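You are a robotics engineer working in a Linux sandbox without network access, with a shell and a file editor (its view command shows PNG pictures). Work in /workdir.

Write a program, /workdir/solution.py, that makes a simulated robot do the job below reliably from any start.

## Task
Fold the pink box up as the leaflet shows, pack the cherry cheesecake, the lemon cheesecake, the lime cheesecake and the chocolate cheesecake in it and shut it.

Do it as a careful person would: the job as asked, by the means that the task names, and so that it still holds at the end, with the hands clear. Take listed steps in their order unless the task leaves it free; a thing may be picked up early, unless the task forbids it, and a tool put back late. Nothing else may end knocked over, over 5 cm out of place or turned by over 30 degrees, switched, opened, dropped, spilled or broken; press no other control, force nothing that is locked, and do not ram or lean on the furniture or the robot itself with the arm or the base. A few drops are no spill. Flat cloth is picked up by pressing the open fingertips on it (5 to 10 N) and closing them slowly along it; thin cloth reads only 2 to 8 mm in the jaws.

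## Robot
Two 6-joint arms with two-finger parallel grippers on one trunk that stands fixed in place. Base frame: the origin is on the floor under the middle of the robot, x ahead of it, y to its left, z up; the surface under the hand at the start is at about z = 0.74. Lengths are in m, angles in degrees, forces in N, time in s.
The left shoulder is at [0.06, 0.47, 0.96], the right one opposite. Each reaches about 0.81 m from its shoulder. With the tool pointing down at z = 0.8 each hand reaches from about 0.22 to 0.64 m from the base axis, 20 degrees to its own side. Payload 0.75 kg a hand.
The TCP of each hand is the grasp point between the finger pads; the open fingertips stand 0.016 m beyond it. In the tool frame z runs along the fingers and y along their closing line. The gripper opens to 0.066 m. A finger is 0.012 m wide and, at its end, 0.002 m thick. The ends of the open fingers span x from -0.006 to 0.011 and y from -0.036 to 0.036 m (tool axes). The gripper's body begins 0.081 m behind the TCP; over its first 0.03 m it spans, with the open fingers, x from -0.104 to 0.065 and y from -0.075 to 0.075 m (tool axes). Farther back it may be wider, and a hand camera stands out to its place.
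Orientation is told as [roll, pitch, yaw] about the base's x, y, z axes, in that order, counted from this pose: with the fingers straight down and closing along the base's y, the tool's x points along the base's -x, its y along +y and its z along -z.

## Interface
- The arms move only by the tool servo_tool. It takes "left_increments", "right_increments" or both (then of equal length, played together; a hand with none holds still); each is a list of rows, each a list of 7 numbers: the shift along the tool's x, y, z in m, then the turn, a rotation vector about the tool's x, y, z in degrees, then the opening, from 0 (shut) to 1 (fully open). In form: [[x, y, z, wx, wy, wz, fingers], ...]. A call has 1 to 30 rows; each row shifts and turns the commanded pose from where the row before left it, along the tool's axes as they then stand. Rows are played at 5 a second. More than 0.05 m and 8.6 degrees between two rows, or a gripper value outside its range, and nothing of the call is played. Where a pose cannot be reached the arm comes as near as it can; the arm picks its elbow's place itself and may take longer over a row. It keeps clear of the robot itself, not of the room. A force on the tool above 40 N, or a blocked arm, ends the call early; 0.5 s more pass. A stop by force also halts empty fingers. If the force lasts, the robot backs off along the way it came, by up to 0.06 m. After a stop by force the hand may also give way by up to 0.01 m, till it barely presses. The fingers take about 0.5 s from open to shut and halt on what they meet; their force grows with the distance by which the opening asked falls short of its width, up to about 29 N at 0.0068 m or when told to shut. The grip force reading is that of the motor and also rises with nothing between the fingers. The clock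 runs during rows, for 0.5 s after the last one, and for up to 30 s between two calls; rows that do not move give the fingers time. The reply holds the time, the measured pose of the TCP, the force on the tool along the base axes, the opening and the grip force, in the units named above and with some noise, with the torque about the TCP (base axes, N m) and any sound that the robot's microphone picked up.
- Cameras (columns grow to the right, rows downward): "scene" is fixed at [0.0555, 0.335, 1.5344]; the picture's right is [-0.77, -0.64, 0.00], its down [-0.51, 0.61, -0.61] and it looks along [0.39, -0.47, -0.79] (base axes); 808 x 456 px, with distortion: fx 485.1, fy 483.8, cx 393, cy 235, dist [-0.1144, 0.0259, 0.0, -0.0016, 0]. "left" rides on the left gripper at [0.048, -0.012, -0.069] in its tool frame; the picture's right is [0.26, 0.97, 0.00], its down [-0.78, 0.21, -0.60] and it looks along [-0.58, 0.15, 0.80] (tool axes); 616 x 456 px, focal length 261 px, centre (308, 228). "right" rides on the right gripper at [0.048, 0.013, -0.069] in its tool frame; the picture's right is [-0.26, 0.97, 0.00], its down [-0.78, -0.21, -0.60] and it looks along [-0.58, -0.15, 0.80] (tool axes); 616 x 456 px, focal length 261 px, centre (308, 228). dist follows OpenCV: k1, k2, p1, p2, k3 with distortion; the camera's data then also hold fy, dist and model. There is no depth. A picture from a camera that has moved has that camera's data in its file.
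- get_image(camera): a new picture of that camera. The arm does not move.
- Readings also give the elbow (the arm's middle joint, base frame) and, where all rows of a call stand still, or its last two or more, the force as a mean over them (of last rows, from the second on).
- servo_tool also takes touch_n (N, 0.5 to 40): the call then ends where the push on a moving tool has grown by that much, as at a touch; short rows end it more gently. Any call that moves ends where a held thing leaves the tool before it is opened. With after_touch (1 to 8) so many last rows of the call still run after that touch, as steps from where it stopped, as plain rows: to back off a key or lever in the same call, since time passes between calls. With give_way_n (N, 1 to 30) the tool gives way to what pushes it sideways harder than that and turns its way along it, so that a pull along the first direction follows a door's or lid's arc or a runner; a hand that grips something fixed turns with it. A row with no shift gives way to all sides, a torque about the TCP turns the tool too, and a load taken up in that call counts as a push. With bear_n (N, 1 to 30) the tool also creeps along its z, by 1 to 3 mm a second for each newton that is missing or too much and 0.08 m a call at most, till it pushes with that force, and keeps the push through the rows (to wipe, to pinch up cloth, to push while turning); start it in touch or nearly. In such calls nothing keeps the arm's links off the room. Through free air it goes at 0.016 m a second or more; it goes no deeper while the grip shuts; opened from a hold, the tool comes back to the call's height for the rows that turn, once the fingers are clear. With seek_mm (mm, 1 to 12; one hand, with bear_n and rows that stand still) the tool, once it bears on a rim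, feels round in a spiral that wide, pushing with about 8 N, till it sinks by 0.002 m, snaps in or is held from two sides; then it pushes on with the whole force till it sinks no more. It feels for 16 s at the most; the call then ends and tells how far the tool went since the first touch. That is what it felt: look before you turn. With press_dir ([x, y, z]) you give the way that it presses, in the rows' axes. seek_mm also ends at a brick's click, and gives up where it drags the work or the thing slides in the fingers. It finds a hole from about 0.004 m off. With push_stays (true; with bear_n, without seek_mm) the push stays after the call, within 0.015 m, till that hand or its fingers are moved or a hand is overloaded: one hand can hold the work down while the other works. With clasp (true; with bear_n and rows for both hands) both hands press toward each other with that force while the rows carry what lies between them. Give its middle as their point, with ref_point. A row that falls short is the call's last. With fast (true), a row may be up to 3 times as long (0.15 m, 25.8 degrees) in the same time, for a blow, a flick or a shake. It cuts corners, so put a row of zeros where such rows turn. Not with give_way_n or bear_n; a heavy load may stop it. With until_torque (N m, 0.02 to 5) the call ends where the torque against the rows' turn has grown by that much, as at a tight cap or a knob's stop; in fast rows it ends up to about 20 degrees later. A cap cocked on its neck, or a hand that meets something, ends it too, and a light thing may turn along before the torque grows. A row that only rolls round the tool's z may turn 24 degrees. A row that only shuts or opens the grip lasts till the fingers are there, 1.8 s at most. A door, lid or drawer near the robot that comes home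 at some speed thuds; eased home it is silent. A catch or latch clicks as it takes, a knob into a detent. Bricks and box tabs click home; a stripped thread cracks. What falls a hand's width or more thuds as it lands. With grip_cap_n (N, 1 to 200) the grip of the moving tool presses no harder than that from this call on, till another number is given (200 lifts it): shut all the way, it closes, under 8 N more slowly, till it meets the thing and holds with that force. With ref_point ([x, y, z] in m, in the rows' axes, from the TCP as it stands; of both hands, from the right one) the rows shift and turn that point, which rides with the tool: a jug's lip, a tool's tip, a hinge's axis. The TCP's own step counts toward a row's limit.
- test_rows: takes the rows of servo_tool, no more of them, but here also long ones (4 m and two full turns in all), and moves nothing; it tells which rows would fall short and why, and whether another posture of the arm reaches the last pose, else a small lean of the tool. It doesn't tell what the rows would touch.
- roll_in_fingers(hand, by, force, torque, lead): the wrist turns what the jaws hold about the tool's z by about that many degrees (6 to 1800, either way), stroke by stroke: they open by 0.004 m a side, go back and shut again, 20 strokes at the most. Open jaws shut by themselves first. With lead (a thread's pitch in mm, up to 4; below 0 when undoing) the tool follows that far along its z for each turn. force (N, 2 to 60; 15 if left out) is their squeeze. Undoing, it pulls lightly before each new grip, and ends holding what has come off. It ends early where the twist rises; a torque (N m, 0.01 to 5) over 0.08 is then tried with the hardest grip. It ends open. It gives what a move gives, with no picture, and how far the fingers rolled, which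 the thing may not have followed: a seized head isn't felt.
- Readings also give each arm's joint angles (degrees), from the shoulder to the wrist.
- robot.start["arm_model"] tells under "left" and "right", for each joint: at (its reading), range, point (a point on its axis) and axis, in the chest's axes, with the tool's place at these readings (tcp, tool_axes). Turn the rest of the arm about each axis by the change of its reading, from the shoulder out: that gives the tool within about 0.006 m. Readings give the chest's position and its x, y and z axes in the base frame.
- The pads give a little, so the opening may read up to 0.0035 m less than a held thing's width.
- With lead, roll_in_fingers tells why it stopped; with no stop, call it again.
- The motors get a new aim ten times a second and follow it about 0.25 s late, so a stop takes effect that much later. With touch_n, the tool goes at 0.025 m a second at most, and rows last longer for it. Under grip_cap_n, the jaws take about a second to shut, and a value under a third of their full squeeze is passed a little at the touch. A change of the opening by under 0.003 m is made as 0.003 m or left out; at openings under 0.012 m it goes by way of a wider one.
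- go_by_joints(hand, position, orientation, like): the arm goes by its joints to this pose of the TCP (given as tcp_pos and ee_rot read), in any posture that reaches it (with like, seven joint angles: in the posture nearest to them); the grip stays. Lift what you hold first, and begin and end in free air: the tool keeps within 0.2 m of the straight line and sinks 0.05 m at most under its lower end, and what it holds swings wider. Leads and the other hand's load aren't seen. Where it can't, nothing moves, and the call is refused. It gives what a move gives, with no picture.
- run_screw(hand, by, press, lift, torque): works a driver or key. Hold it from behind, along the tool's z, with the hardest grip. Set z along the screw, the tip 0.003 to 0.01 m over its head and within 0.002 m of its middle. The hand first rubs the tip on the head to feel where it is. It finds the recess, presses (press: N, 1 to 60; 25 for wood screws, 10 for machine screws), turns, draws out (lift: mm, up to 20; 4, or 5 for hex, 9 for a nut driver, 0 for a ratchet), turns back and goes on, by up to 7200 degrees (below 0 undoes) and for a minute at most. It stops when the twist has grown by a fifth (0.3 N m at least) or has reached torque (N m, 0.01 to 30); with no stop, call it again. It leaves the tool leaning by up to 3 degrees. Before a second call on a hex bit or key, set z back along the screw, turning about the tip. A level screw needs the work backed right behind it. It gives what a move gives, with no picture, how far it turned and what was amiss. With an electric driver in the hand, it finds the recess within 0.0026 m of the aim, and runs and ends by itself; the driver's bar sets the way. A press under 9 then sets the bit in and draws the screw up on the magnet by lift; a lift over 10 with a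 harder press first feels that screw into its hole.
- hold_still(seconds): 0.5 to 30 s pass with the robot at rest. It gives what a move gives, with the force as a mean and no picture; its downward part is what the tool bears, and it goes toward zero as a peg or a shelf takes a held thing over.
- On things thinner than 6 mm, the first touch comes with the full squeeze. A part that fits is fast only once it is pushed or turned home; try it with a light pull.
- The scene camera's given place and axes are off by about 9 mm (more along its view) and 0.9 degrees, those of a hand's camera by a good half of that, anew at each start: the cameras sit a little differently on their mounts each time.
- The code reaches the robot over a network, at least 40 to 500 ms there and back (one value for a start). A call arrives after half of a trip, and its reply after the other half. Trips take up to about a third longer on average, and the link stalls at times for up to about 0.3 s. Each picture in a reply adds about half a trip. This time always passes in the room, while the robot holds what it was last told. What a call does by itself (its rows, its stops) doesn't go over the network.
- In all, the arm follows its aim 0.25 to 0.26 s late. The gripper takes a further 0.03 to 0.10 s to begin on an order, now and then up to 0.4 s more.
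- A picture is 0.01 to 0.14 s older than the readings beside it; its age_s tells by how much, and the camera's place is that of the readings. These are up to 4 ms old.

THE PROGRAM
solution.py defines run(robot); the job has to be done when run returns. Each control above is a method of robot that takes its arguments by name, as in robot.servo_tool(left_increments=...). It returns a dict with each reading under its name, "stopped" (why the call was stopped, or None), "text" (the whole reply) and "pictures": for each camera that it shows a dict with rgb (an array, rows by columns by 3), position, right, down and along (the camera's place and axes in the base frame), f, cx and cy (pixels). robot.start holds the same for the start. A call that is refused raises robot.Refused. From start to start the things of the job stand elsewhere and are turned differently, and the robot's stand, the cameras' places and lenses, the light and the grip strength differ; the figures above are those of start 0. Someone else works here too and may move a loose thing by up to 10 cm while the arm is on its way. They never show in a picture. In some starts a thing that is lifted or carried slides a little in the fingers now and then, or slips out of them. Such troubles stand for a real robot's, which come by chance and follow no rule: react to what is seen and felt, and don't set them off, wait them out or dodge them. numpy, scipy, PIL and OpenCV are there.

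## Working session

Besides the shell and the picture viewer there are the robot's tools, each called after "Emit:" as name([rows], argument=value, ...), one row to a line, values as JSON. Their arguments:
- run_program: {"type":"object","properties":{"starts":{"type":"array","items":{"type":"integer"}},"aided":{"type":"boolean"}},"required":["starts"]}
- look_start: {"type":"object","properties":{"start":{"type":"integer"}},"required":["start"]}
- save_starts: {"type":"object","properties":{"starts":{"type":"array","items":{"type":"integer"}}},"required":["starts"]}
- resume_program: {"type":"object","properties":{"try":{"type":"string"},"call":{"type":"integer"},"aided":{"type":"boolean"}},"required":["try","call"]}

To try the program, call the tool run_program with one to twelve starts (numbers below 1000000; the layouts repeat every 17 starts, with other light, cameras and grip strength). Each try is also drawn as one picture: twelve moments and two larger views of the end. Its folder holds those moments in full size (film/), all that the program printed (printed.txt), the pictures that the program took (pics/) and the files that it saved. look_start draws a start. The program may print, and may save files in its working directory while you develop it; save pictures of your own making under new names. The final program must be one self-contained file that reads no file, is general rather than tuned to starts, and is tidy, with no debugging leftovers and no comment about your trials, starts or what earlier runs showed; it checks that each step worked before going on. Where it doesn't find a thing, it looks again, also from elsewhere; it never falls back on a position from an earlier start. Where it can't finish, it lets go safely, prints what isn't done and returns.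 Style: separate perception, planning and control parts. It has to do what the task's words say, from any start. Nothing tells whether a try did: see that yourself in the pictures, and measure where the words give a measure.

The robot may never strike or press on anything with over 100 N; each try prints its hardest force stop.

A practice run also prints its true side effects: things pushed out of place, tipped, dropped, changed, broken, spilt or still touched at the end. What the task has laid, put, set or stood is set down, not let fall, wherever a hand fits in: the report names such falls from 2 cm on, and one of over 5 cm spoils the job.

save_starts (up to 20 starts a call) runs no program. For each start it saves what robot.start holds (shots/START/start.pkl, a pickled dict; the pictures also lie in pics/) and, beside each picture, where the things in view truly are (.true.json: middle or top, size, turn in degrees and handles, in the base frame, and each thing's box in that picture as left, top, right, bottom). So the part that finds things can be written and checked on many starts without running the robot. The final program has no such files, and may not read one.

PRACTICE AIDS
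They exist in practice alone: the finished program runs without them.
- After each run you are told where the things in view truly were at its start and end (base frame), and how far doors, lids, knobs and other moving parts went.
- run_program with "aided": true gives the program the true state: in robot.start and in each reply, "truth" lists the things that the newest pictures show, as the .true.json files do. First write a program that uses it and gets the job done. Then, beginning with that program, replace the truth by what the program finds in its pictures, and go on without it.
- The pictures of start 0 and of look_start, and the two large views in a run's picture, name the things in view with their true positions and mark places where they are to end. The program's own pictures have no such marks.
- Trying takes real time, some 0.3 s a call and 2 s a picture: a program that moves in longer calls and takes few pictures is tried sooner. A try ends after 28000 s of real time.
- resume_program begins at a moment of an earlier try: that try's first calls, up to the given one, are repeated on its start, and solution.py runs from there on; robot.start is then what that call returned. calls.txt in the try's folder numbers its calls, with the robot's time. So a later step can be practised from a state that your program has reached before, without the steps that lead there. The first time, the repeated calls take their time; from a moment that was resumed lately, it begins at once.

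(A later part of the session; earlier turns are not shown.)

```bash
cd /workdir; cat src/parts/p3_planning.py
```

```text
# ==================================================================================================
# Planning: the hands' waypoints in the box frame, where to put the box, and routes through the air
# ==================================================================================================

@dataclass
class Key:
    """A waypoint of a hand.

    width is the opening asked for (None keeps it). The tool pushes with force at the point at,
    given in tool axes from between the fingertips. The way to the key takes at least so many rows.
    """
    pose: np.ndarray
    width: float = None
    force: tuple = (0, 0, 0)
    at: tuple = (0, 0, 0)
    rows: int = 0

    @property
    def tip(self):
        return apply(self.pose, TIP)

    @property
    def wrench(self):
        lever = self.pose[:3, :3] @ (TIP + np.multiply(self.at, MM))
        return np.r_[self.force, np.cross(lever, self.force)]

    def on(self, frame):
        return replace(self, pose=frame @ self.pose, force=frame[:3, :3] @ self.force)

    def shifted(self, *shift):
        return replace(self, pose=pose(position=np.multiply(shift, MM)) @ self.pose)

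    def raised(self, height):
        return self.shifted(0, 0, height)

    def backed(self, distance):
        return replace(self, pose=self.pose @ pose(position=(0, 0, -distance * MM)))

    def jaws(self, width, rows=0):
        return replace(self, width=width, rows=rows)

    def pressing(self, newtons):
        return replace(self, force=-newtons * UP)


def tool_key(point, along, across, width=None, force=(0, 0, 0), at=(0, 0, 0)):
    """The key with fingers along one way, jaws across another, and the tool's point at on a point."""
    z = unit(along)
    x = unit(np.cross(across, z))
    axes = np.c_[x, np.cross(z, x), z]
    position = np.multiply(point, MM) - axes @ (TIP + np.multiply(at, MM))
    return Key(pose(axes, position), width, force, at)


def leaning(point, tilt, heading=90, **more):
    """The key with level jaws and fingers that point down and, by tilt, towards a heading."""
    way = np.array([cosd(heading), sind(heading), 0])
    return tool_key(point, way * sind(tilt) - UP * cosd(tilt), np.cross(UP, way), **more)


LOWER, MIDDLE, UPPER = -1, 0, 1


def straddling(y, z, tilt, width, finger=MIDDLE, push=(0, 0), squeeze=0):
    """The key with jaws in the box's lengthwise plane, and one fingertip or their middle at y, z."""
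    return tool_key((0, y, z), (0, sind(tilt), -cosd(tilt)), (0, -cosd(tilt), -sind(tilt)),
                    width - squeeze, (0, *push), (0, -finger * width / 2, 0))


def card_point(name, x, y, z, **degrees):
    """Where a point of the flat blank is once it is folded."""
    return apply(BLANK.frame(name, **degrees), np.array([x, y, z]) * MM) / MM


# Viewpoints in the box frame, and in the base frame.
ABOVE_BASE = leaning((0, 60, 170), 0, -90, width=OPEN)
ABOVE_FRONT = leaning((0, -68, 170), 0, -90, width=OPEN)
ABOVE_LID = leaning((0, 300, 260), -31, width=OPEN)
BEFORE_FRONT = leaning((0, -135, 180), 22, width=OPEN)
TABLE_VIEWS = {
    'left': [leaning(point, tilt, heading, width=OPEN) for point, tilt, heading in (
        ((310, 100, 1005), -10, -20), ((400, 220, 1005), 0, -110), ((400, 180, 1000), -10, -70),
        ((450, 140, 990), 10, -70))],
    'right': [leaning(point, tilt, heading, width=OPEN) for point, tilt, heading in (
        ((400, -340, 1005), -10, 90), ((300, -220, 1005), -10, 20), ((400, -200, 1005), 0, 70))]}
LEFT_PARK = leaning((360, 190, 930), 20, -60, width=OPEN)


class Crease:
    """The pinch that raises a panel from a parent that lies flat.

    One finger stands on the parent, inset from the hinge. The other takes the panel's free edge.
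    The jaws close while the hand rolls inward about the standing finger.
    """

    FLAT = 5                                 # up to this angle a panel is taken from the table
    PRESS = 22                               # newtons on the standing finger

    def __init__(self, hinges, hinge, outward, length, sign, most_roll, inset, first, lip=0):
        self.hinges, self.length, self.sign, self.lip = hinges, length, sign, lip
        self.hinge, self.outward = np.r_[hinge, 0.0], np.r_[outward, 0.0]
        self.most_roll, self.inset, self.first = most_roll, inset, first

    def rest(self, fold, held=0):
        return rest_angle(fold - 10 * (len(self.hinges) - 1), held)

    def corners(self, inset, fold, roll):
        """The panel's corners from the standing finger: along the jaws, and up the fingers."""
        along = np.array([cosd(fold), sind(fold)])
        half = np.array([along[1], -along[0]]) * CARD / 2
        root = [inset + BLADE + self.lip * cosd(fold / 2), self.lip * sind(fold / 2) - CARD / 2]
        points = np.array([half, self.length * along + half, self.length * along - half]) + root
        return points @ [cosd(roll), sind(roll)] - BLADE, points @ [-sind(roll), cosd(roll)]

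    def width(self, inset, fold, roll):
        """The opening at which the closing finger touches the panel."""
        across, up = self.corners(inset, fold, roll)
        width = (across - np.maximum(up, 0) * np.tan(np.radians(5)))[1:].max()
        return max(width, np.interp(0, up[:2], across[:2])) if up[1] > 0 else width

    def start(self, fold):
        """The inset and the roll with which the open jaws go over the panel."""
        roll = -2.8 if fold < self.FLAT else max(-1, 0.45 * (fold - 40))
        return min(self.inset, (OPEN - 4 - self.width(0, fold, roll)) / cosd(roll)), roll

    def key(self, inset, roll, width, press=0, brace=0):
        across = self.outward * cosd(roll) + UP * sind(roll)
        return tool_key(self.hinge - self.outward * (inset + BLADE) + UP * CARD,
                        self.outward * sind(roll) - UP * cosd(roll), self.sign * across, width,
                        -press * UP - brace * self.outward, (0, -self.sign * (width / 2 + BLADE), 0))

    def touching(self, inset, stage, press=0, brace=0):
        return self.key(inset, stage[1], self.width(inset, *stage), press, brace)

    def lifting(self, inset, fold, roll):
        """Stages (fold, roll) in which the edge stays at one spot of the closing finger."""
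        rolls = np.arange(-2, self.most_roll + 0.1, 0.5)
        spot = self.corners(inset, fold, roll)[1][1]
        stages = [(fold, roll)]
        while stages[-1][1] < min(44, self.most_roll - 1) \
                and stages[-1][0] + 5 <= (self.first if fold < self.FLAT else 90):
            angle = stages[-1][0] + 5
            heights = [-self.corners(inset, angle, r)[1][1] for r in rolls]
            stages.append((angle, float(np.interp(-spot, heights, rolls))))
        return stages

    def bending(self, inset, fold, roll, target):
        """Stages (fold, roll) in which the closing finger slides over the panel and bends it."""
        stages, last = [], OPEN
        for angle in np.arange(fold, target + 0.1):
            rolled = np.interp(angle, (fold, self.most_roll + 90), (roll, self.most_roll))
            if self.width(inset, angle, rolled) < last - 3.3:
                stages.append((angle, rolled))
                last = self.width(inset, angle, rolled)
        if target - stages[-1][0] > 3:
            stages.append((target, rolled))
        return stages

    def extremes(self):
        inset, roll = self.start(0)
        return [self.key(inset, roll, OPEN), self.key(self.inset, self.most_roll, 12)]

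    def astride(self, fold):
        """The key that takes the standing panel by its faces."""
        along = self.outward * cosd(fold) + UP * sind(fold)
        return tool_key(self.hinge + 22 * along + UP * CARD / 2, -along,
                        self.sign * (self.outward * sind(fold) - UP * cosd(fold)), 40)


CREASES = {'side_l': Crease(['side_l'], (-81.5, 0), (-1, 0), 49.2, -1, 48, 20, 26),
           'side_r': Crease(['side_r'], (81.5, 0), (1, 0), 49.2, 1, 48, 20, 26),
           'inner': Crease(['inner', 'top'], (0, -128.3), (0, -1), 47.7, 1, 42, 16, 41, lip=6.5)}


class Twist:
    """A hold on a panel's two faces, by which the hand turns it about its hinge.

    The panel is turned to target and held there. Other hinges go along to the angles in bends.
    """

    def __init__(self, name, point, way, sign, target, held, least, steady=None, bends=None):
        self.name, self.target, self.held, self.least = name, target, held, least
        self.steady, self.bends = steady or {}, bends or {}
        self.hold = tool_key((*point, CARD / 2), (*way, 0), (0, 0, sign))

    def key(self, folds, **degrees):
        return self.hold.on(BLANK.frame(self.name, folds, **degrees))

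    def sweep(self, folds, angle):
        """Keys from the panel at an angle to the panel at its target."""
        now = {name: np.degrees(folds[BLANK.index[name]]) for name in self.bends}
        keys = []
        for part in np.linspace(0, 1, int(abs(self.target - angle) / 7) + 2):
            bent = {name: now[name] + part * (end - now[name]) for name, end in self.bends.items()}
            bent[self.name] = angle + part * (self.target - angle)
            keys.append(self.key(folds, **bent, **self.steady))
        return keys

    def extremes(self, folds):
        keys = self.sweep(folds, 0)
        return [keys[0].backed(45)] + keys[::6] + keys[-1:]


def make_twists():
    twists = [Twist('flap', (0, 297), (-sind(10), -cosd(10)), 1, 110, 0, 42,
                    bends={'back': 8, 'lid': 3})]
    for s, end in ((1, '_r'), (-1, '_l')):
        twists.append(Twist('wing' + end, (s * 109, 246), (-s * sind(30), -cosd(30)), s, 162, 10, 87))
        for ear, way, lean in (('front_ear', -1, 20), ('back_ear', 1, 10)):
            twists.append(Twist(ear + end, (s * 107, way * 121), (-s * cosd(lean), way * sind(lean)),
                                way, 158, 4, 65, steady={'side' + end: 88}))
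    return {twist.name: twist for twist in twists}


TWISTS = make_twists()
EARS = ('front_ear_l', 'back_ear_l', 'back_ear_r', 'front_ear_r')
WINGS = ('wing_r', 'wing_l')

# Ways in which fingertips press the card on the table, the preferred first.
BASE_PINS = {'right': [leaning((0, 10, CARD), -18, width=50, at=(-5, 0, 0))],
             'left': [leaning((0, -15, CARD), tilt, width=60, at=(5, 0, 0)) for tilt in (20, 26)]}
FRONT_PINS = {end: [leaning((x, -168, CARD), tilt, 90 + turn, width=0, at=(5, 0, 0))
                    for tilt, turn in ((32, 0), (26, 0), (38, 0), (44, 15))]
              for end, x in (('_l', 55), ('_r', -55))}


def front_scoop():
    """The lower finger goes under the inner wall's edge and wedges the front wall up."""
    key = functools.partial(straddling, tilt=32, width=56, finger=LOWER)
    return ([key(-195, 50), key(-190, 6)],
            [key(-165, 5, push=(1, 0)), key(-130, 7, push=(2, 0)), key(-104, 26, push=(3, 1)),
             key(-85, 40, push=(3, 0))],
            [key(-100, 36), key(-125, 42), key(-165, 80), key(-210, 75)])


def front_roll(least_tilt):
    """The lower finger stands the front wall up, the upper one rolls the inner wall over the ears."""
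    def key(y, z, tilt, width, push=(0, 0), squeeze=0):
        return straddling(y, z, max(tilt, least_tilt), width, UPPER, push, squeeze)

    return ([key(-160, 70, 45, 50), key(-145, 72, 45, 50)],
            [key(-108, 87, 45, 50, (1, 0)), key(-72, 90, 45, 50, (2, -1)),
             key(-50, 78, 45, 56, (2, -2)), key(-47, 65, 45, 56, (1, -3))],
            [key(-52, 78, 45, 56), key(-75, 90, 45, 56), key(-100, 90, 45, 56)],
            [key(-80, 84, 45, 54, (1, -1)), key(-62, 73, 45, 54, (1, -2)),
             key(-58, 60, 45, 54, (0, -3))],
            [key(-58, 49, 40, 46, (0, -5)), key(-59, 40, 36, 40, (0, -6)),
             key(-58, 35, 32, 32, (0, -6), 2), key(-58, 30, 30, 26, (0, -6), 3)])


def on_wall(z, width, tilt=6):
    """The left jaws astride the finished front wall."""
    return straddling(-75.75, z, tilt, width)


def on_ridge(y, z, push=(0, 0)):
    """The right fingers' flank on the front wall's top, beside the left hand."""
    return leaning((-55, y, z), 68, -90, width=0, force=(0, *push), at=(8.5, 0, -10))


def tipped(angle):
    """The box tipped up about its front edge, in the box frame."""
    return hinged(np.array([0, -80.5, 0]) * MM, (np.radians(angle), 0, 0))


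def behind(y, z, width=0, **more):
    """The right hand reaching in from behind the box."""
    return leaning((0, y, z), -45, width=width, **more)


def under_flap(back, lid):
    return behind(*card_point('lid', 0, 292, 0, back=back, lid=lid)[1:])


def behind_lid(back, lid, along, depth=0, force=0):
    """The right fingertips on the lid's outside, so far along it from the back wall."""
    tilt = float(np.interp(back + lid, (130, 165), (45, 20)))
    outward = np.array([0, sind(back + lid), -cosd(back + lid)])
    flank = -5 * np.clip(4 * outward @ [0, -cosd(tilt), sind(tilt)], -1, 1)
    return leaning(card_point('lid', 0, 128.3 + along, depth, back=back, lid=lid), -tilt,
                   width=OPEN, force=-force * outward, at=(flank, 0, 0))


def on_flap(slope, flap, off=0, force=0, back=86):
    """The left jaws over the corner of lid and flap, the lower fingertip on the flap."""
    degrees = dict(back=back, lid=180 - slope - back, flap=flap)
    point = card_point('flap', 0, 298.2, -off, **degrees)
    return straddling(*point[1:], 45, 28, LOWER, force * BLANK.frame('flap', **degrees)[1:3, 2])


def on_lid(slope, tilt, width, force=0, off=0):
    """The left jaws over the lid's front edge, the upper fingertip on the lid."""
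    point = card_point('lid', 0, 256.3, -off, back=86, lid=94 - slope)
    return straddling(*point[1:], tilt, width, UPPER, (0, -force))


def on_front_edge(z, force=0):
    """Both left fingertips on the line where the lid meets the front wall."""
    return leaning((0, -73, z), 3, width=OPEN).pressing(force)


SPOTS = ((-30, 33), (30, 33), (-30, -24), (30, -24))     # the cakes' places, the back row first
GRIP_DEPTH = 11.5                                        # of the pads' middle under a cake's top


def on_cake(top, tilt, heading, width=None):
    """The left jaws about a cake whose top has its middle at a point, in metres."""
    return leaning(top / MM - GRIP_DEPTH * UP, tilt, heading, width=width, at=(0, 0, -5))


def spot_top(spot):
    return np.r_[spot, CARD + CAKE_HEIGHT - 2.5] * MM


def most_tilt(spot):
    """How far the fingers can lean at a spot without meeting the front wall."""
    return 31 if spot[1] > 0 else 22


Stage = namedtuple('Stage', 'wish folds needs')


def make_stages():
    """For each stage: the best place for the box, its folds, and what the hands have to reach.

    A need is a hand with a list of options, each a list of keys.
    """
    flat = BLANK.folds()
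    sides = BLANK.folds(side_l=82, side_r=82)
    ears = BLANK.folds(sides, **dict.fromkeys(EARS, 88))
    raised = BLANK.folds(ears, front=33, inner=20)
    tray = BLANK.folds(ears, front=90, top=80, inner=100)
    back = BLANK.folds(tray, back=35, lid=10)
    scoop, pin = front_scoop(), ('right', [BASE_PINS['right']])

    def pinches(name):
        return 'right', [CREASES[name].extremes()]

    def twists(names, folds):
        return [('right', [TWISTS[name].extremes(folds)]) for name in names]

    def any_of(keys):
        return 'left', [[key] for key in keys]

    rolls = ('left', [[part[-1] for part in front_roll(tilt)] for tilt in (30, 34)])
    front_needs = [('left', [scoop[0] + scoop[1]]), pinches('inner'), pin]
    ear_needs = [any_of(keys) for keys in FRONT_PINS.values()] + twists(EARS, sides)
    spots = [any_of(on_cake(spot_top(spot), tilt, 90, 55) for tilt in (10, most_tilt(spot)))
             for spot in SPOTS]
    return {
        'side_l': Stage((405, -190, 180), flat, [pinches('side_l')]),
        'side_r': Stage((395, -190, 180), BLANK.folds(side_l=82), [pinches('side_r')]),
        'ears': Stage((365, -180, 183), sides, ear_needs),
        'front': Stage((365, -180, 183), ears, front_needs),
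        'roll': Stage((365, -180, 183), raised, [rolls, pin]),
        'lock': Stage((360, -118, 183), tray, [
            ('left', [[on_wall(20, 25)]]), ('right', [[on_ridge(-76, 55)]])]),
        'back': Stage((355, -118, 185), tray, [
            ('left', [[on_wall(22, 25), on_wall(85, 36)]]),
            ('right', [[behind(345, 30), under_flap(60, 8), under_flap(91, 30)]])]),
        'wings': Stage((355, -118, 185), back,
                       [any_of(BASE_PINS['left'])] + twists(WINGS + ('flap',), back)),
        'pack': Stage((325, -95, 183), back, spots + [
            ('left', [[on_flap(23, 55, 30), on_flap(12, 100), on_lid(0, 3, 32)]]),
            ('left', [[on_front_edge(90), on_front_edge(52)]]),
            ('right', [[behind(330, 35, OPEN), behind_lid(90, 10, 128), behind_lid(90, 67, 62),
                        behind(84, 38, OPEN)]])])}


STAGES = make_stages()


class Planner:
    """Answers what the arms can reach and what is in their way."""

    LONGEST = 0.59                           # from the shoulder to the wrist
    LEAST_SLACK = -0.012                     # what the margins can give up in need
    STAND = (-0.3, -0.6, 0), (0.18, 0.6, 0.833)

    def __init__(self, world):
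        self.world, self.arms = world, world.arms

    def joints(self, hand, tool, near):
        """The readings at which the tool truly has a pose."""
        joints, error = self.arms[hand].kinematics.solve(tool, near + self.world.offsets(hand, near))
        if error > 2e-3:
            raise Unreachable(f'the {hand} hand cannot reach {tool[:3, 3].round(2)}')
        return joints - self.world.offsets(hand, joints)

    def posture(self, hand, tool):
        """The readings for a pose, with the forearm unrolled as far as can be."""
        found = []
        for roll in (0, -2.1, 2.1):
            try:
                found.append(self.joints(hand, tool, np.r_[self.arms[hand].joints[:3], 0, 1.2, roll]))
            except Unreachable:
                continue
            if abs(found[-1][3]) < 1.5:
                break
        if not found:
            raise Unreachable(f'the {hand} hand cannot reach {tool[:3, 3].round(2)}')
        return min(found, key=lambda joints: abs(joints[3]))

    def spare_stretch(self, hand, keys):
        return self.LONGEST - max(norm(self.arms[hand].kinematics.stretch(k.pose)) for k in keys)

    def spare_reach(self, hand, keys):
        """What the arm has to spare on its way through keys, as a length; below 0 if too little."""
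        kinematics, spare = self.arms[hand].kinematics, self.spare_stretch(hand, keys)
        if spare < self.LEAST_SLACK:
            return spare
        try:
            joints = self.posture(hand, keys[0].pose)
            for key in keys:
                joints = self.joints(hand, key.pose, joints)
                play = np.minimum(joints - kinematics.low, kinematics.high - joints).min()
                spare = min(spare, 0.2 * (play - np.radians(5)))
        except Unreachable:
            return -1
        return spare

    def room(self, points, but=None):
        """How far points keep from the robot's stand, the board and the cakes."""
        gaps = [cuboid_gap(points, *self.STAND)]
        if self.world.board is not None:
            half = np.array(BOARD_SIZE) * MM * [0.5, 0.5, 1]
            gaps.append(cuboid_gap(apply(inverse(on_table(self.world.board)), points), -half, half))
        for flavour, top in self.world.cakes.items():
            if flavour != but:
                beyond = np.c_[norm(points[:, :2] - top[:2]) - CAKE_RADIUS * MM, points[:, 2] - top[2]]
                gaps.append(norm(np.maximum(beyond, 0)) + np.minimum(beyond.max(1), 0))
        return np.min(gaps)

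    def hand_points(self, hand, key):
        width = self.arms[hand].width / MM if key.width is None else key.width
        return apply(key.pose, hand_shape(hand, 2 * round(width / 2))[0])

    def slack(self, hand, keys, box, floor):
        """What is to spare, in reach and in room, for keys in a box frame; exact above a floor."""
        keys = [key.on(box) for key in keys]
        slack = self.spare_stretch(hand, keys)
        for key in keys:
            if slack > floor:
                slack = min(slack, self.room(self.hand_points(hand, key)) - 0.004)
        return min(slack, self.spare_reach(hand, keys)) if slack > floor else slack

    def choose(self, hand, options, box, enough=0.006, floor=-np.inf):
        """The index of the first list of keys with enough slack, else of the one with the most."""
        slacks = []
        for keys in options:
            slacks.append(self.slack(hand, keys, box, max([floor] + slacks)))
            if slacks[-1] >= enough:
                break
        return int(np.argmax(slacks)), max(slacks)

    def pick(self, hand, keys):
        """The best of several keys for the box as it lies."""
        return keys[self.choose(hand, [[key] for key in keys], self.world.box)[0]]

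    def station(self, names, places, enough=0.012):
        """The first place with enough slack for some stages, else the best; and its slack.

        Only places count that the box can be slid to.
        """
        def card_room(rim, place):
            return self.room(apply(on_table(place), rim)) - 0.004

        def need_slack(hand, options, place):
            return self.choose(hand, options, on_table(place), enough, best + 0.001)[1]

        def rim_of(folds):
            return BLANK.rim_points(BLANK.frames(folds))[::3]

        stages, now, rim = [STAGES[name] for name in names], self.world.place, rim_of(self.world.folds)
        tests = [functools.partial(card_room, rim_of(stage.folds)) for stage in stages]
        tests += [functools.partial(need_slack, *need) for stage in stages for need in stage.needs]
        least_room = min(card_room(rim, now) - 0.002, 0)
        best, found = self.LEAST_SLACK, None
        for place in places:
            slack = np.inf
            for test in tests:
                slack = min(slack, test(place))
                if slack <= best + 0.001:
                    tests.insert(0, tests.pop(tests.index(test)))
                    break
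            else:
                if all(card_room(rim, p) > least_room for p in np.linspace(now, place, 5)):
                    best, found = slack, place
            if best >= enough:
                break
        return found, best

    def suits(self, name):
        return self.station([name], [self.world.place], 0.002)[1] >= 0.002

    def can_slide(self, hand, key, place):
        """Whether a hand can keep a hold on the box from where it lies to a place."""
        keys = [k.on(box) for box in (self.world.box, on_table(place)) for k in (key.backed(60), key)]
        return self.slack(hand, keys, np.eye(4), self.LEAST_SLACK) > -0.004

    def places_near(self, name, turning=True):
        """Places for the box about a stage's best one, the nearest first."""
        steps = itertools.product(range(-45, 46, 15), range(-120, 37, 12),
                                  range(-21, 22, 7) if turning else [0])
        ordered = sorted(steps, key=lambda step: norm(np.multiply(step, (1, 1, 3))))
        places = (np.array(ordered) + STAGES[name].wish) * [MM, MM, np.radians(1)]
        yaw = self.world.place[2]
        places[:, 2] = yaw + turning * ((places[:, 2] - yaw + np.pi) % (2 * np.pi) - np.pi)
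        return places

    def places_ahead(self, name):
        """Places straight towards the box's front, those nearest to a stage's best one first."""
        way = -self.world.box[:3, 1] * [1, 1, 0]
        places = [self.world.place + distance * MM * way for distance in range(20, 150, 8)]
        return sorted(places, key=lambda place: norm(place[:2] / MM - STAGES[name].wish[:2]))

    def clearance(self, hand, key, frames):
        """How far a hand at a key keeps from the card, the other hand and everything else."""
        points, other = self.hand_points(hand, key), HANDS[hand == 'left']
        return min(self.room(points), points[:, 2].min() - TABLE,
                   BLANK.gap(frames, apply(inverse(self.world.box), points)).min(),
                   hand_gap(points, other, self.world.tool(other), self.arms[other].width).min())

    def crossing(self, hand, start, end, level):
        """Keys across from start to end at a level, the wrist turning the way its range allows."""
        start, end = (key.raised(max(0, level - key.tip[2]) / MM) for key in (start, end))
        first = self.joints(hand, start.pose, self.arms[hand].aim)
        last = self.posture(hand, end.pose)
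        count = int(max(np.abs(last - first).max() / 0.35, norm(end.tip - start.tip) / 0.06)) + 1
        keys, joints = [start], first
        for part in np.arange(1, count + 1) / count:
            between = first + part * (last - first)
            axes = self.arms[hand].kinematics.forward(
                between + self.world.offsets(hand, between))[:3, :3]
            tip = start.tip + part * (end.tip - start.tip)
            keys.append(Key(pose(axes, tip - axes @ TIP), end.width))
            joints = self.joints(hand, keys[-1].pose, joints)
        return keys

    def route(self, hand, start, end, lowest=0):
        """Keys up, across and down to a key, on the lowest level at which the way is clear."""
        frames = BLANK.frames(self.world.folds)
        wanted = min([0.025] + [self.clearance(hand, key, frames) - 0.002 for key in (start, end)])
        best, found = -np.inf, None
        bottom = max(min(start.tip[2], end.tip[2]), TABLE + lowest * MM)
        for level in np.arange(bottom, max(bottom + 0.01, TABLE + 0.33), 0.025):
            try:
                keys = self.crossing(hand, start, end, level)
            except Unreachable:
                continue
            gap = np.inf
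            for a, b in zip(keys, keys[1:]):
                half = Key(a.pose, b.width).shifted(*(b.tip - a.tip) / 2 / MM)
                gap = min(gap, self.clearance(hand, half, frames), self.clearance(hand, b, frames))
                if gap <= best:
                    break
            if gap > best:
                best, found = gap, keys
            if best >= wanted:
                break
        if found is None or best < min(0, wanted - 0.01):
            raise Unreachable(f'the {hand} hand has no clear way to {end.tip.round(2)}')
        return found + [end]

    def cake_grasp(self, flavour, least_tilt):
        """The tilt and the heading with which the left hand best takes a cake."""
        top, frames = self.world.cakes[flavour], BLANK.frames(self.world.folds)
        shoulder = self.arms['left'].kinematics.shoulder
        outward = np.degrees(np.arctan2(*(top - shoulder)[1::-1]))
        best, found = -0.003, None
        for turn in (0, 20, -20, 45, -45, 70, -70, 90):
            for tilt in [*range(least_tilt, 56, 3), *range(least_tilt - 6, -1, -6)]:
                key = on_cake(top, tilt, outward + turn, OPEN)
                if self.spare_reach('left', [key, key.raised(70)]) < 0:
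                    continue
                points = self.hand_points('left', key)
                gap = min(self.room(points[points[:, 2] > top[2] - 0.008], but=flavour),
                          BLANK.gap(frames, apply(inverse(self.world.box), points)).min())
                if gap > 0.003:
                    return tilt, outward + turn
                if gap > best:
                    best, found = gap, (tilt, outward + turn)
                break
        if found is None:
            raise Unreachable(f'the {flavour} cheesecake is out of reach')
        return found

    def spot_tilt(self, spot):
        """The least tilt with which the left hand reaches a spot in the box."""
        for tilt in range(0, most_tilt(spot), 2):
            key = on_cake(spot_top(spot), tilt, 90).on(self.world.box)
            if self.spare_reach('left', [key, key.raised(70)]) > 0.002:
                return tilt
        return most_tilt(spot)
```

```bash
cd /workdir; sed -n 1,330p src/parts/p5_job.py
```

```text
# ==================================================================================================
# The job: each step looks, acts and checks; after a setback it is taken up again from what is seen
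# ==================================================================================================

class Job:
    """The steps of the leaflet, the packing and the shutting."""

    TRIES = 5

    def __init__(self, robot):
        self.rig = Rig(robot)
        self.world, self.planner = self.rig.world, self.rig.planner
        self.uncalibrated = set(HANDS)
        self.pins = {}                       # hand -> the key with which it presses the card down
        self.doubts = {}                     # fold -> its range, while its angle is unconfirmed
        self.locked = False
        self.packed = {}                     # flavour -> spot
        self.tried = set()                   # cakes that have been reached for

    def steps(self):
        step = functools.partial
        return [('find the box and the cakes', self.survey),
                ('raise the left side', step(self.raise_side, 'side_l')),
                ('raise the right side', step(self.raise_side, 'side_r')),
                ('fold the four ears', self.fold_ears),
                ('raise the front wall', self.raise_front),
                ('roll the inner wall over the ears', self.roll_front),
                ('raise the back wall', self.raise_back),
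                ('fold the wings and the flap', self.fold_wings),
                *[(f'pack the {flavour} cheesecake', step(self.pack, flavour)) for flavour in FLAVOURS],
                ('shut the box', self.shut)]

    def run(self):
        steps = self.steps()
        for number, (title, action) in enumerate(steps):
            if not self.persist(title, action):
                self.withdraw()
                print('Not done:', '; '.join(title for title, _ in steps[number:]))
                return
        self.withdraw()
        print('The box is folded, packed and shut.')

    def persist(self, title, action):
        for attempt in range(self.TRIES):
            try:
                if attempt:
                    self.recover()
                action()
                return True
            except Setback as setback:
                print(f'{title}: {setback}')
        return False

    # ---- Looking ---------------------------------------------------------------------------------

    def look(self, camera):
        picture = self.rig.look(camera)
        if camera in self.uncalibrated and self.rig.gap(camera) > OPEN - 12 \
                and self.world.fit_mount(picture):
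            self.uncalibrated.discard(camera)
        return picture

    def glance(self, hand):
        """Look from close by just before acting; returns the box frame."""
        before = self.world.place
        self.world.nudge(1, 0.3)
        if not self.world.follow([self.look(hand)]):
            raise Setback('the box is not as it was last seen')
        if norm(self.world.place[:2] - before[:2]) > 0.025:
            raise Setback('the box has moved')
        return self.world.box

    def inspect(self, hand, view):
        """Find the box's place and its doubtful folds from a viewpoint, or else from others."""
        self.go_to_view(hand, view)
        if not self.world.follow([self.look(hand)], self.doubts, anywhere=True):
            self.search_box()
        self.doubts = {}

    def go_to_view(self, hand, view):
        """Go to a viewpoint in the box frame, or as near to it as the arm reaches."""
        key = view.on(self.world.box)
        back = unit((self.rig.arms[hand].kinematics.shoulder - key.tip) * [1, 1, 0])
        options = [key.shifted(*back * distance) for distance in range(0, 200, 25)]
        self.rig.travel(hand, options[self.planner.choose(hand, [[k] for k in options], np.eye(4))[0]])

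    def search_box(self):
        self.release()
        for left, right in zip(TABLE_VIEWS['left'], TABLE_VIEWS['right']):
            self.rig.travel('right', right)
            self.rig.travel('left', left)
            pictures = [self.look(camera) for camera in ('right', 'left', 'scene')]
            if self.world.follow(pictures, self.doubts, anywhere=True):
                self.rig.travel('left', LEFT_PARK)
                return
        raise Setback('the box is not to be seen')

    def survey(self):
        rig, world = self.rig, self.world
        for left, right in zip(TABLE_VIEWS['left'], TABLE_VIEWS['right']):
            rig.jump('right', right)
            rig.jump('left', left)
            scene = self.look('scene')
            if world.find_blank([self.look('right'), scene]):
                break
        else:
            raise Setback('the flat box is not to be seen')
        self.inspect('right', ABOVE_BASE)
        picture = self.look('left')
        world.align(picture)
        world.board = find_board([(p, world.camera(p)[0]) for p in (picture, scene)])
        self.search_cakes(FLAVOURS)
        rig.travel('left', LEFT_PARK)

    def search_cakes(self, wanted):
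        """Look the table over until these cakes have been seen."""
        best, heights = {}, (BOARD_SIZE[2] + CAKE_HEIGHT, CAKE_HEIGHT)
        for view in TABLE_VIEWS['left']:
            self.rig.travel('left', view)
            picture = self.look('left')
            self.world.follow([picture])
            camera = self.world.camera(picture)[0]
            for height in heights:
                for sighting in find_cakes(picture, camera, TABLE + height * MM):
                    flavour = flavour_of(sighting.tint)
                    if flavour in wanted and sighting.score > best.get(flavour, 0):
                        best[flavour] = sighting.score
                        self.world.cakes[flavour] = fit_rim(picture, camera, sighting.top)[0]
            if len(best) == len(wanted):
                return
        raise Setback('no cheesecake seen of ' + ', '.join(set(wanted) - set(best)))

    # ---- Holding the box down, letting go and moving it ------------------------------------------

    def pin(self, hand, options, force):
        """Press the card on the table with a hand's fingertips, unless it already does so."""
        if any(self.pins.get(hand) is option for option in options):
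            return
        self.release(hand)
        key = self.planner.pick(hand, options)
        self.rig.travel(hand, key.raised(65).jaws(OPEN), self.world.box)
        box = self.glance(hand)
        self.rig.approach(hand, key.raised(9), box)
        self.pins[hand] = key
        self.rig.move(box, step=4, **{hand: [key.pressing(4), key.pressing(force)]})

    def release(self, *hands):
        """Take these hands, or both, off the card that they press."""
        for hand in hands or HANDS:
            if self.pins.pop(hand, None):
                goal = self.rig.goal[hand]
                self.rig.move(step=15, **{hand: [goal, goal.raised(85)]})

    def let_go(self):
        """Open the working hand and draw it back, then take the other one off the card."""
        for hand in HANDS:
            goal = self.rig.goal[hand]
            if hand not in self.pins and goal.tip[2] < TABLE + 0.14:
                wider = goal.jaws(min(OPEN, self.rig.gap(hand) + 16), rows=3)
                self.rig.move(step=12, grip=Rig.FULL_GRIP, **{hand: [wider, goal.backed(60)]})
        self.release()
        self.world.nudge(8, 3)

    def recover(self):
        self.let_go()
        if self.world.cakes:
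            self.rig.travel('left', LEFT_PARK)
            self.inspect('right', ABOVE_LID if self.locked else ABOVE_BASE)

    def withdraw(self):
        """Leave the hands empty and clear of everything."""
        for action in (self.let_go, lambda: self.rig.travel('left', LEFT_PARK),
                       lambda: self.rig.travel('right', TABLE_VIEWS['right'][0])):
            try:
                action()
            except Setback as setback:
                print(f'withdraw: {setback}')

    def bring_box(self, name, *later):
        """See to it that the box lies where a stage can be done, and later ones too if possible."""
        for _ in range(3):
            if self.planner.suits(name):
                return
            holds = [CREASES[side].astride(self.world.angle(side)) for side in ('side_r', 'side_l')
                     if self.world.angle(side) > 60]
            places = self.planner.places_near(name, turning=bool(holds))
            place, slack = self.planner.station((name, *later), places)
            if later and slack < 0.002:
                place, slack = self.planner.station([name], places)
            if place is None:
                raise Setback('there is no room to move the box within reach')
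            if norm((place - self.world.place) * [1, 1, 0.15]) < 0.008:
                return
            self.release()
            holds = [key for key in holds if self.planner.can_slide('right', key, place)]
            if self.locked:
                self.slide_by_front(place)
            elif holds:
                self.slide_by_side(place, holds[0])
            else:
                self.drag(place)

    def way_to(self, place):
        """Box frames from where the box lies to a place."""
        count = int(norm((place - self.world.place) * [1, 1, 0.2]) / 0.01) + 2
        return [on_table(p) for p in np.linspace(self.world.place, place, count)[1:]]

    def drag(self, place):
        """Draw the flat blank along under two fingertips."""
        self.pin('right', BASE_PINS['right'], 9)
        key = self.pins['right'].pressing(9)
        pull = 4 * unit(np.r_[place[:2] - self.world.place[:2], 0])
        keys = [key.on(box) for box in self.way_to(np.r_[place[:2], self.world.place[2]])]
        self.rig.move(right=[replace(k, force=k.force + pull) for k in keys])
        self.world.nudge(15, 6, np.r_[place[:2], self.world.place[2]])
        self.release()
        self.inspect('right', ABOVE_BASE)

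    def slide_by_side(self, place, key):
        rig, world = self.rig, self.world
        rig.travel('left', LEFT_PARK)
        rig.travel('right', key.backed(50), world.box)
        rig.approach('right', key, self.glance('right'))
        self.grip_card('right')
        way = self.way_to(place)
        rig.move(right=[key.jaws(0).on(box) for box in way])
        world.nudge(8, 3, place)
        rig.move(way[-1], step=15, right=[key.jaws(40, rows=3), key.backed(60)])
        self.inspect('right', ABOVE_BASE)

    def grip_front(self, grip):
        """Take the finished front wall between the left fingers."""
        rig = self.rig
        key = self.planner.pick('left', [on_wall(22, 36, tilt) for tilt in (6, 10, 14)])
        self.inspect('left', BEFORE_FRONT)
        rig.travel('left', key.raised(55), self.world.box)
        rig.approach('left', key, self.glance('left'))
        rig.set_jaws('left', 0, grip, rest=3)
        if not 6 < rig.gap('left') < 16:
            raise Setback('the front wall is not between the fingers')
        return key

    def slide_by_front(self, place):
        key = self.grip_front(8)
        way = self.way_to(place)
        self.rig.move(left=[key.jaws(0).on(box) for box in way])
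        self.world.nudge(6, 2, place)
        self.rig.move(way[-1], step=15, grip=Rig.FULL_GRIP, left=[key.jaws(36, rows=3), key.raised(70)])
        self.inspect('left', BEFORE_FRONT)

    def grip_card(self, hand):
        self.rig.set_jaws(hand, 0)
        if not 0.8 < self.rig.gap(hand) < 6:
            raise Setback('the card is not between the fingers')

    # ---- Folding ---------------------------------------------------------------------------------

    def stand(self, crease, inset, roll):
        """Set the standing finger on the card; returns the box frame as the finger felt it."""
        rig, box, key = self.rig, self.world.box, crease.key(inset, roll, OPEN)
        rig.approach('right', key.raised(7), box, tolerance=1)
        rig.move(box, step=3, right=[key.raised(1), key.pressing(5)])
        box = pose(position=np.clip(rig.error('right'), -0.004, 0.004)) @ box
        rig.rebase('right', key.on(box))
        rig.move(box, right=key.pressing(crease.PRESS))
        return box

    def pinch(self, crease, target, held):
        """Pinch a panel's edge once, and fold it as far towards a target as the hold allows."""
        rig, world, name = self.rig, self.world, crease.hinges[0]
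        fold = max(0, world.angle(*crease.hinges))
        above = crease.key(*crease.start(fold), OPEN).raised(crease.length * sind(fold) + 25)
        rig.travel('right', above, world.box)
        self.glance('right')
        fold = max(0, world.angle(*crease.hinges))
        inset, roll = crease.start(fold)
        box = self.stand(crease, inset, roll)
        self.doubts[name] = 0, 110
        world.nudge(8, 2)
        try:
            if fold - roll < 22:
                self.lift_edge(crease, inset, crease.lifting(inset, fold, roll), box)
            else:
                self.bend_panel(crease, inset, crease.bending(inset, fold, roll, target), held, box)
        except Slipped:
            world.loosen(15, name)
        finally:
            self.unpinch(crease, inset, box)

    def lift_edge(self, crease, inset, stages, box):
        """Squeeze a low panel's edge lightly and take it up by rolling the hand."""
        rig, rest = self.rig, crease.rest(stages[-1][0])
        self.world.expect(8, **{crease.hinges[0]: rest})
        keys = [crease.touching(inset, stage, crease.PRESS, 3).jaws(0) for stage in stages]
        rig.move(box, rest=3, grip=11 if stages[0][0] < crease.FLAT else 8, right=keys[0].jaws(0, 4))
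        if rig.gap('right') < crease.width(inset, *stages[0]) - 12:
            raise Setback("the finger missed the card's edge")
        rig.move(box, rest=4, right=keys[1:])
        rig.move(box, right=[crease.touching(inset, stage, 16, 2).jaws(0)
                             for stage in stages[::-2] if stage[0] > rest])

    def bend_panel(self, crease, inset, stages, held, box):
        """Close the jaws over a panel, hold it there and ease it back."""
        rig, rest = self.rig, crease.rest(stages[-1][0], held)
        self.world.expect(8, **{crease.hinges[0]: rest})
        keys = []
        for fold, roll in stages:
            key, over = crease.touching(inset, (fold, roll), crease.PRESS, 2), fold - roll - 85
            keys.append(key.jaws(key.width - (1 if over < 0 else 2 + over / 8)))
        rig.move(box, turn=4, grip=Rig.FULL_GRIP, right=keys)
        rig.wait(max(held, 0.5))
        back = [stage for stage in stages[-3::-2] if stage[0] > rest] or stages[:1]
        rig.move(box, right=[crease.touching(inset, stage, 14) for stage in back])

    def unpinch(self, crease, inset, box):
        """Open the jaws about the standing finger and lift them off the panel."""
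        rig, rest = self.rig, self.world.angle(crease.hinges[0])
        roll = np.degrees(np.arcsin(rig.goal['right'].pose[:3, 2] @ box[:3, :3] @ crease.outward))
        upright = max(0, min(roll, rest - 60))
        width = min(OPEN, max(rig.arms['right'].opening, rig.gap('right')) + 4)
        wider = min(OPEN, max(width, crease.width(inset, rest, upright) + 12))
        loose, clear = crease.key(inset, roll, width), crease.key(inset, upright, wider)
        rig.move(box, step=15, grip=Rig.FULL_GRIP, right=[
            replace(loose.pressing(6), rows=2), loose.raised(4), replace(clear.raised(9), rows=3),
            clear.raised(65)])

    def crease_up(self, name, stages, view, target, held, wanted, least):
        """Pinch a panel until it stays at the wanted angle, or at last at the least that will do."""
```

```bash
cd /workdir; sed -n 330,650p src/parts/p5_job.py
```

```text
        """Pinch a panel until it stays at the wanted angle, or at last at the least that will do."""
        crease, full_pinches = CREASES[name], 0
        for _ in range(7):
            angle = self.world.angle(*crease.hinges)
            if angle > (wanted if full_pinches < 2 else least):
                return
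            full_pinches += angle > 22
            self.bring_box(*stages)
            self.pinch(crease, target, held)
            self.inspect('right', view)
        raise Setback('the panel does not stay up')

    def raise_side(self, name):
        self.crease_up(name, [name], ABOVE_BASE, 143, 20, 76, 68)

    def twist(self, name):
        """Grip a panel by its faces, fold it over and ease it back to where it rests."""
        rig, world, twist = self.rig, self.world, TWISTS[name]
        rig.travel('right', twist.key(world.folds).backed(45).jaws(26), world.box)
        box = self.glance('right')
        folds, rest = world.folds, rest_angle(twist.target, twist.held)
        rig.approach('right', twist.key(folds), box)
        self.doubts[name] = -20, 120
        world.nudge(4, 2)
        self.grip_card('right')
        world.loosen(30, name)
        rig.move(box, rest=4, right=twist.sweep(folds, world.angle(name)))
        if rig.gap('right') < 0.8:
            raise Setback('the card slipped from the fingers')
        world.expect(4, **{name: rest})
        if twist.held:
            rig.wait(twist.held)
        back = twist.sweep(folds, rest)[-2::-1]
        rig.move(box, step=12, right=back + [back[-1].jaws(20, rows=3), back[-1].backed(45)])

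    def fold_ears(self):
        def open_ears():
            return [ear for ear in EARS if self.world.angle(ear) < TWISTS[ear].least]

        for ear in open_ears():
            self.bring_box('ears', 'front', 'roll')
            self.pin('left', FRONT_PINS[ear[-2:]], 14)
            self.twist(ear)
            self.world.loosen(2, 'side' + ear[-2:])
        self.release()
        self.rig.travel('left', LEFT_PARK)
        self.inspect('right', ABOVE_BASE)
        if open_ears():
            raise Setback('an ear has sprung back')

    def raise_front(self):
        rig, world = self.rig, self.world
        if world.angle('front') > 25:
            return
        self.crease_up('inner', ('front', 'roll'), ABOVE_FRONT, 70, 0, 16, 14)
        self.bring_box('front', 'roll')
        self.pin('right', BASE_PINS['right'], 19)
        (above, low), wedge, away = front_scoop()
        rig.travel('left', above, world.box)
        box = self.glance('left')
        rig.approach('left', low, box)
        self.doubts.update(front=(0, 70), inner=(0, 60))
        rig.move(box, step=7, rest=4, left=wedge)
        rig.move(box, step=12, left=away)
        world.expect(6, front=35)
        world.loosen(4, 'inner', *EARS[::3])
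        world.nudge(3, 1)
        self.inspect('left', BEFORE_FRONT)
        if world.angle('front') < 25:
            raise Setback('the front wall did not come up')

    def roll_front(self):
        rig, world = self.rig, self.world
        if not self.locked:
            self.bring_box('roll')
            self.pin('right', BASE_PINS['right'], 19)
            rolls = [front_roll(tilt) for tilt in (30, 32, 34, 37, 40)]
            chosen = self.planner.choose('left', [sum(roll, []) for roll in rolls], world.box, 0)[0]
            begin, peck, ease, level, down = rolls[chosen]
            rig.travel('left', begin[0].backed(25), world.box)
            box = self.glance('left')
            self.doubts.update(front=(0, 95), top=(0, 90), inner=(0, 130))
            rig.approach('left', begin, box)
            world.expect(15, front=55, top=15, inner=60)
            rig.move(box, step=7, rest=12, left=peck)
            rig.move(box, step=10, left=ease)
            rig.move(box, step=6, rest=3, left=level)
            rig.move(box, step=4, rest=3, left=down)
            self.release('right')
            self.lock(self.draw_in())
        self.rig.travel('right', ABOVE_LID, world.box)
        self.inspect('left', BEFORE_FRONT)
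        if abs(world.angle('front') - 90) > 10:
            self.locked = False
            raise Setback('the front wall does not stand')

    def draw_in(self):
        """Draw the box nearer by the half-rolled wall while the left hand comes upright."""
        place = self.planner.station(['lock'], self.planner.places_ahead('lock'), 0.008)[0]
        if place is None:
            raise Setback('there is no room to draw the box within reach')
        half = on_table((self.world.place + place) / 2)
        self.rig.move(step=8, turn=3, grip=Rig.FULL_GRIP, left=[
            straddling(-72, 27, 18, 17).on(half), straddling(-73, 22, 9, 14).on(on_table(place))])
        self.world.nudge(4, 1, place)
        return self.world.box

    def lock(self, box):
        """Squeeze the double wall and press on its top until the tabs click."""
        rig, world = self.rig, self.world
        world.expect(5, front=90, top=45, inner=120, side_l=87, side_r=87)
        clicks, shut = rig.clicks, replace(on_wall(20, 0), rows=3)
        rig.move(box, rest=3, left=shut)
        rig.move(box, rest=3, grip=10, left=shut)
        if not 6 < rig.gap('left') < 16:
            raise Setback('the double wall is not between the fingers')
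        rig.travel('right', on_ridge(-10, 100), box)
        rig.approach('right', [on_ridge(-77, 75), on_ridge(-77, 63)], box)
        rig.move(box, step=2, rest=5, right=[on_ridge(-77, 55, (0, -5)), on_ridge(-76, 52, (1, -15)),
                                             on_ridge(-75, 50, (2, -24))])
        for grip in (3, Rig.FULL_GRIP) * 3:
            if rig.clicks == clicks:
                rig.move(box, rest=5, grip=grip, left=shut)
        rig.move(box, step=12, right=[on_ridge(-74, 56), on_ridge(-70, 75), on_ridge(0, 110)])
        if rig.clicks == clicks:
            world.expect(15, front=70, top=40, inner=90)
            raise Setback('the tabs did not click')
        self.locked = True
        world.expect(1, front=90, side_l=89, side_r=89, **dict.fromkeys(EARS, 90))
        world.expect(3, top=77, inner=102)
        self.doubts = {'front': (40, 95)}
        rig.move(box, step=15, grip=Rig.FULL_GRIP, left=[on_wall(20, 28).jaws(28, rows=3), on_wall(80, 28)])

    def raise_back(self):
        """Tip the box so that the right hand gets under the lid, and swing lid and back wall up."""
        rig, world = self.rig, self.world
        if world.angle('back') > 25:
            return
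        self.bring_box('back', 'wings')
        self.inspect('right', ABOVE_LID)
        wall = self.grip_front(Rig.FULL_GRIP).jaws(0)
        box = world.box
        self.doubts.update(back=(0, 70), lid=(-10, 40))
        rig.travel('right', behind(345, 110), box)
        rig.move(box, free=True, right=behind(345, 30))
        rig.move(box, left=[wall.on(tipped(angle)) for angle in (3, 6, 9)])
        rig.move(box, step=12, right=behind(288, 22))
        rig.move(box, step=15, left=[wall.on(tipped(angle)) for angle in (6, 3, 0)],
                 right=[under_flap(angle, 0) for angle in (10, 15, 20)])
        world.expect(8, back=36, lid=10)
        world.nudge(4, 1.5)
        rig.move(box, rest=3, right=[under_flap(angle, 8) for angle in range(20, 91, 7)])
        rig.move(box, rest=18, right=[under_flap(91, angle) for angle in (15, 22, 30)])
        rig.move(box, right=[under_flap(91, 20), under_flap(91, 10),
                             *[under_flap(angle, 5) for angle in range(85, 29, -8)],
                             behind(350, 125), behind(350, 220)])
        rig.move(box, step=15, left=[wall.jaws(30, rows=3), wall.jaws(30).raised(60)])
        self.inspect('right', ABOVE_LID)
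        if world.angle('back') < 25:
            raise Setback('the back wall did not come up')

    def fold_wings(self):
        def unfolded():
            return [name for name in (*WINGS, 'flap') if self.world.angle(name) < TWISTS[name].least]

        for name in unfolded():
            self.bring_box('wings')
            self.pin('left', BASE_PINS['left'], 15)
            self.doubts.update(back=(0, 60), lid=(-10, 40))
            self.twist(name)
            if name == 'flap':
                self.world.expect(6, back=min(self.world.angle('back'), 19))
            self.world.loosen(4, 'back', 'lid', 'flap', *WINGS)
            self.inspect('right', ABOVE_LID)
        if unfolded():
            raise Setback('a wing or the flap has sprung back')
        self.release()

    # ---- Packing and shutting --------------------------------------------------------------------

    def see_cake(self, flavour, near, reach):
        """The middle of a cake's top, seen by the left hand within reach of a point; or None."""
        picture = self.look('left')
        self.world.follow([picture])
        camera = self.world.camera(picture)[0]
        guesses = [s.top for s in find_cakes(picture, camera, near[2], near[:2] - reach - 0.03,
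                                             near[:2] + reach + 0.03) if flavour_of(s.tint) == flavour]
        for guess in guesses + [near]:
            top, share = fit_rim(picture, camera, guess)
            if share > 0.4 and norm(top[:2] - near[:2]) < reach:
                return top
        return None

    def free_spot(self, flavour):
        """Far cakes have to be held with leaning fingers, which suits the back row."""
        shoulder = self.rig.arms['left'].kinematics.shoulder
        waiting = sorted((name for name in FLAVOURS if name not in self.packed),
                         key=lambda name: -norm(self.world.cakes[name] - shoulder))
        return [spot for spot in SPOTS if spot not in self.packed.values()][waiting.index(flavour)]

    def pack(self, flavour):
        rig, world = self.rig, self.world
        self.bring_box('pack')
        if flavour in self.tried or not self.packed:
            self.search_cakes([name for name in FLAVOURS if name not in self.packed])
        self.tried.add(flavour)
        spot = self.free_spot(flavour)
        least = self.planner.spot_tilt(spot)
        tilt, heading = self.planner.cake_grasp(flavour, least)
        top = world.cakes[flavour]
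        rig.travel('left', on_cake(top, tilt, heading, OPEN).raised(60))
        for height, reach in ((28, 0.03), (0, 0.01)):
            top = self.see_cake(flavour, top, reach)
            if top is None:
                raise Setback('the cake is not where it was seen')
            world.cakes[flavour] = top
            key = on_cake(top, tilt, heading, OPEN)
            if height:
                rig.approach('left', key.raised(height), tolerance=1.5)
        rig.move(step=8, free=True, left=key)
        rig.set_jaws('left', 0, grip=4, rest=8)
        if not 34 < rig.gap('left') < 50:
            raise Setback('the cake is not between the fingers')
        del world.cakes[flavour]
        rig.move(step=12, left=key.jaws(0).raised(45))

        key = on_cake(spot_top(spot), max(least, min(tilt, most_tilt(spot))), 90, 0)
        rig.travel('left', key.raised(62), world.box, lowest=70)
        box = self.glance('left')
        if rig.gap('left') < 30:
            raise Setback('the cake slipped from the fingers')
        rig.approach('left', key.raised(30), box, tolerance=1.5)
        rig.move(box, step=7, rest=2, left=key.raised(-1))
        rig.move(box, left=key.raised(-1).jaws(55, rows=3))
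        rig.move(box, step=12, left=key.jaws(55).raised(75))
        world.nudge(2, 1)
        top = self.see_cake(flavour, apply(box, spot_top(spot) + 0.0025 * UP), 0.015)
        if top is None:
            raise Setback('the cake is not on its spot')
        self.packed[flavour] = spot

    def swing_lid(self):
        """Scoop the lid up from behind and lean it over until the flap hangs above the front wall."""
        rig, world = self.rig, self.world
        box, back, lid = world.box, world.angle('back'), world.angle('lid')
        _, y, z = card_point('lid', 0, 276.2, 0, back=back, lid=lid)
        under = max(12, z - 50)
        rig.travel('right', behind(y + 60, z + 60, OPEN), box)
        rig.move(box, free=True, right=[behind(y + 50, under, OPEN), behind(y - 15, under, OPEN)])
        self.doubts.update(back=(0, 95), lid=(0, 95))
        rig.move(box, step=15, right=[behind_lid(angle, lid, 128, (angle - 90) / 5)
                                      for angle in np.linspace(back, 90, 9)])
        rig.move(box, step=10, right=[
            behind_lid(90, angle, np.interp(angle, (10, 67), (128, 62)), force=angle / 22)
            for angle in np.linspace(min(lid + 8, 67), 67, 8)])
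        world.expect(2, back=89)
        world.expect(4, lid=67)
        world.nudge(4, 1)

    def tuck(self):
        """Bend the flap in behind the front wall and press the lid down; the right hand backs the box."""
        rig, world = self.rig, self.world
        flap = world.angle('flap')
        rig.travel('left', on_flap(23, flap, 30, back=90), world.box)
        box = self.glance('left')
        rig.approach('left', on_flap(23, flap, 8, back=90), box)
        rig.move(box, step=5, left=on_flap(23, flap + 5))
        rig.approach('right', [behind_lid(90, 67, 62, -25), behind(100, 90, OPEN),
                               behind(94, 38, OPEN, at=(5, 0, 0))], box)
        backing = [behind(84, 38, OPEN, force=(0, -force, 0), at=(5, 0, 0)) for force in (1, 2.5)]
        rig.move(box, step=5, right=backing[0])
        self.doubts['flap'] = 0, 110
        rig.move(box, step=5, rest=3, right=backing[1],
                 left=[on_flap(23, angle, force=(angle - 55) / 20) for angle in (70, 80, 90, 100, 106)])
        rig.move(box, rest=3, left=[on_flap(slope, np.interp(slope, (12, 17), (100, 106)), force=2.5)
                                    for slope in (20, 17, 14, 12)])
        rig.move(box, turn=5, rest=3, left=[on_lid(11, 30, 30, 2), on_lid(10, 10, 32, 2), on_lid(9, 3, 32, 2)])
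        rig.move(box, step=4, rest=12, left=[on_lid(5, 3, 32, 3), on_lid(1, 3, 32, 5), on_lid(0, 3, 32, 12)])
        rig.move(box, step=6, left=[on_lid(0, 3, 32, off=5), on_lid(0, 3, 32, off=50)],
                 right=behind(110, 70, OPEN))
        world.expect(2, back=87, lid=92, flap=88)
        world.nudge(4, 1)

    def is_shut(self):
        angle = self.world.angle
        return angle('back') > 80 and angle('back', 'lid') > 174 and angle('flap') > 70

    def shut(self):
        rig, world = self.rig, self.world
        if not self.is_shut():
            self.bring_box('pack')
            self.go_to_view('left', BEFORE_FRONT)
            self.inspect('right', ABOVE_LID)
            self.swing_lid()
            self.inspect('left', BEFORE_FRONT)
            self.tuck()
            self.inspect('left', BEFORE_FRONT)
        if not self.is_shut():
            raise Setback('the lid is not down')
        rig.travel('left', on_front_edge(90), world.box)
        box = self.glance('left')
        rig.approach('left', on_front_edge(61), box, tolerance=1)
        rig.move(box, step=3, rest=3, left=[on_front_edge(54, 4), on_front_edge(52, 24)])
        rig.wait(25)
        rig.move(box, step=10, left=[on_front_edge(54), on_front_edge(100)])
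        self.doubts.update(back=(40, 95), lid=(40, 95))
        self.inspect('left', BEFORE_FRONT)
        if not self.is_shut():
            raise Setback('the lid has come up again')


def run(robot):
    Job(robot).run()
```

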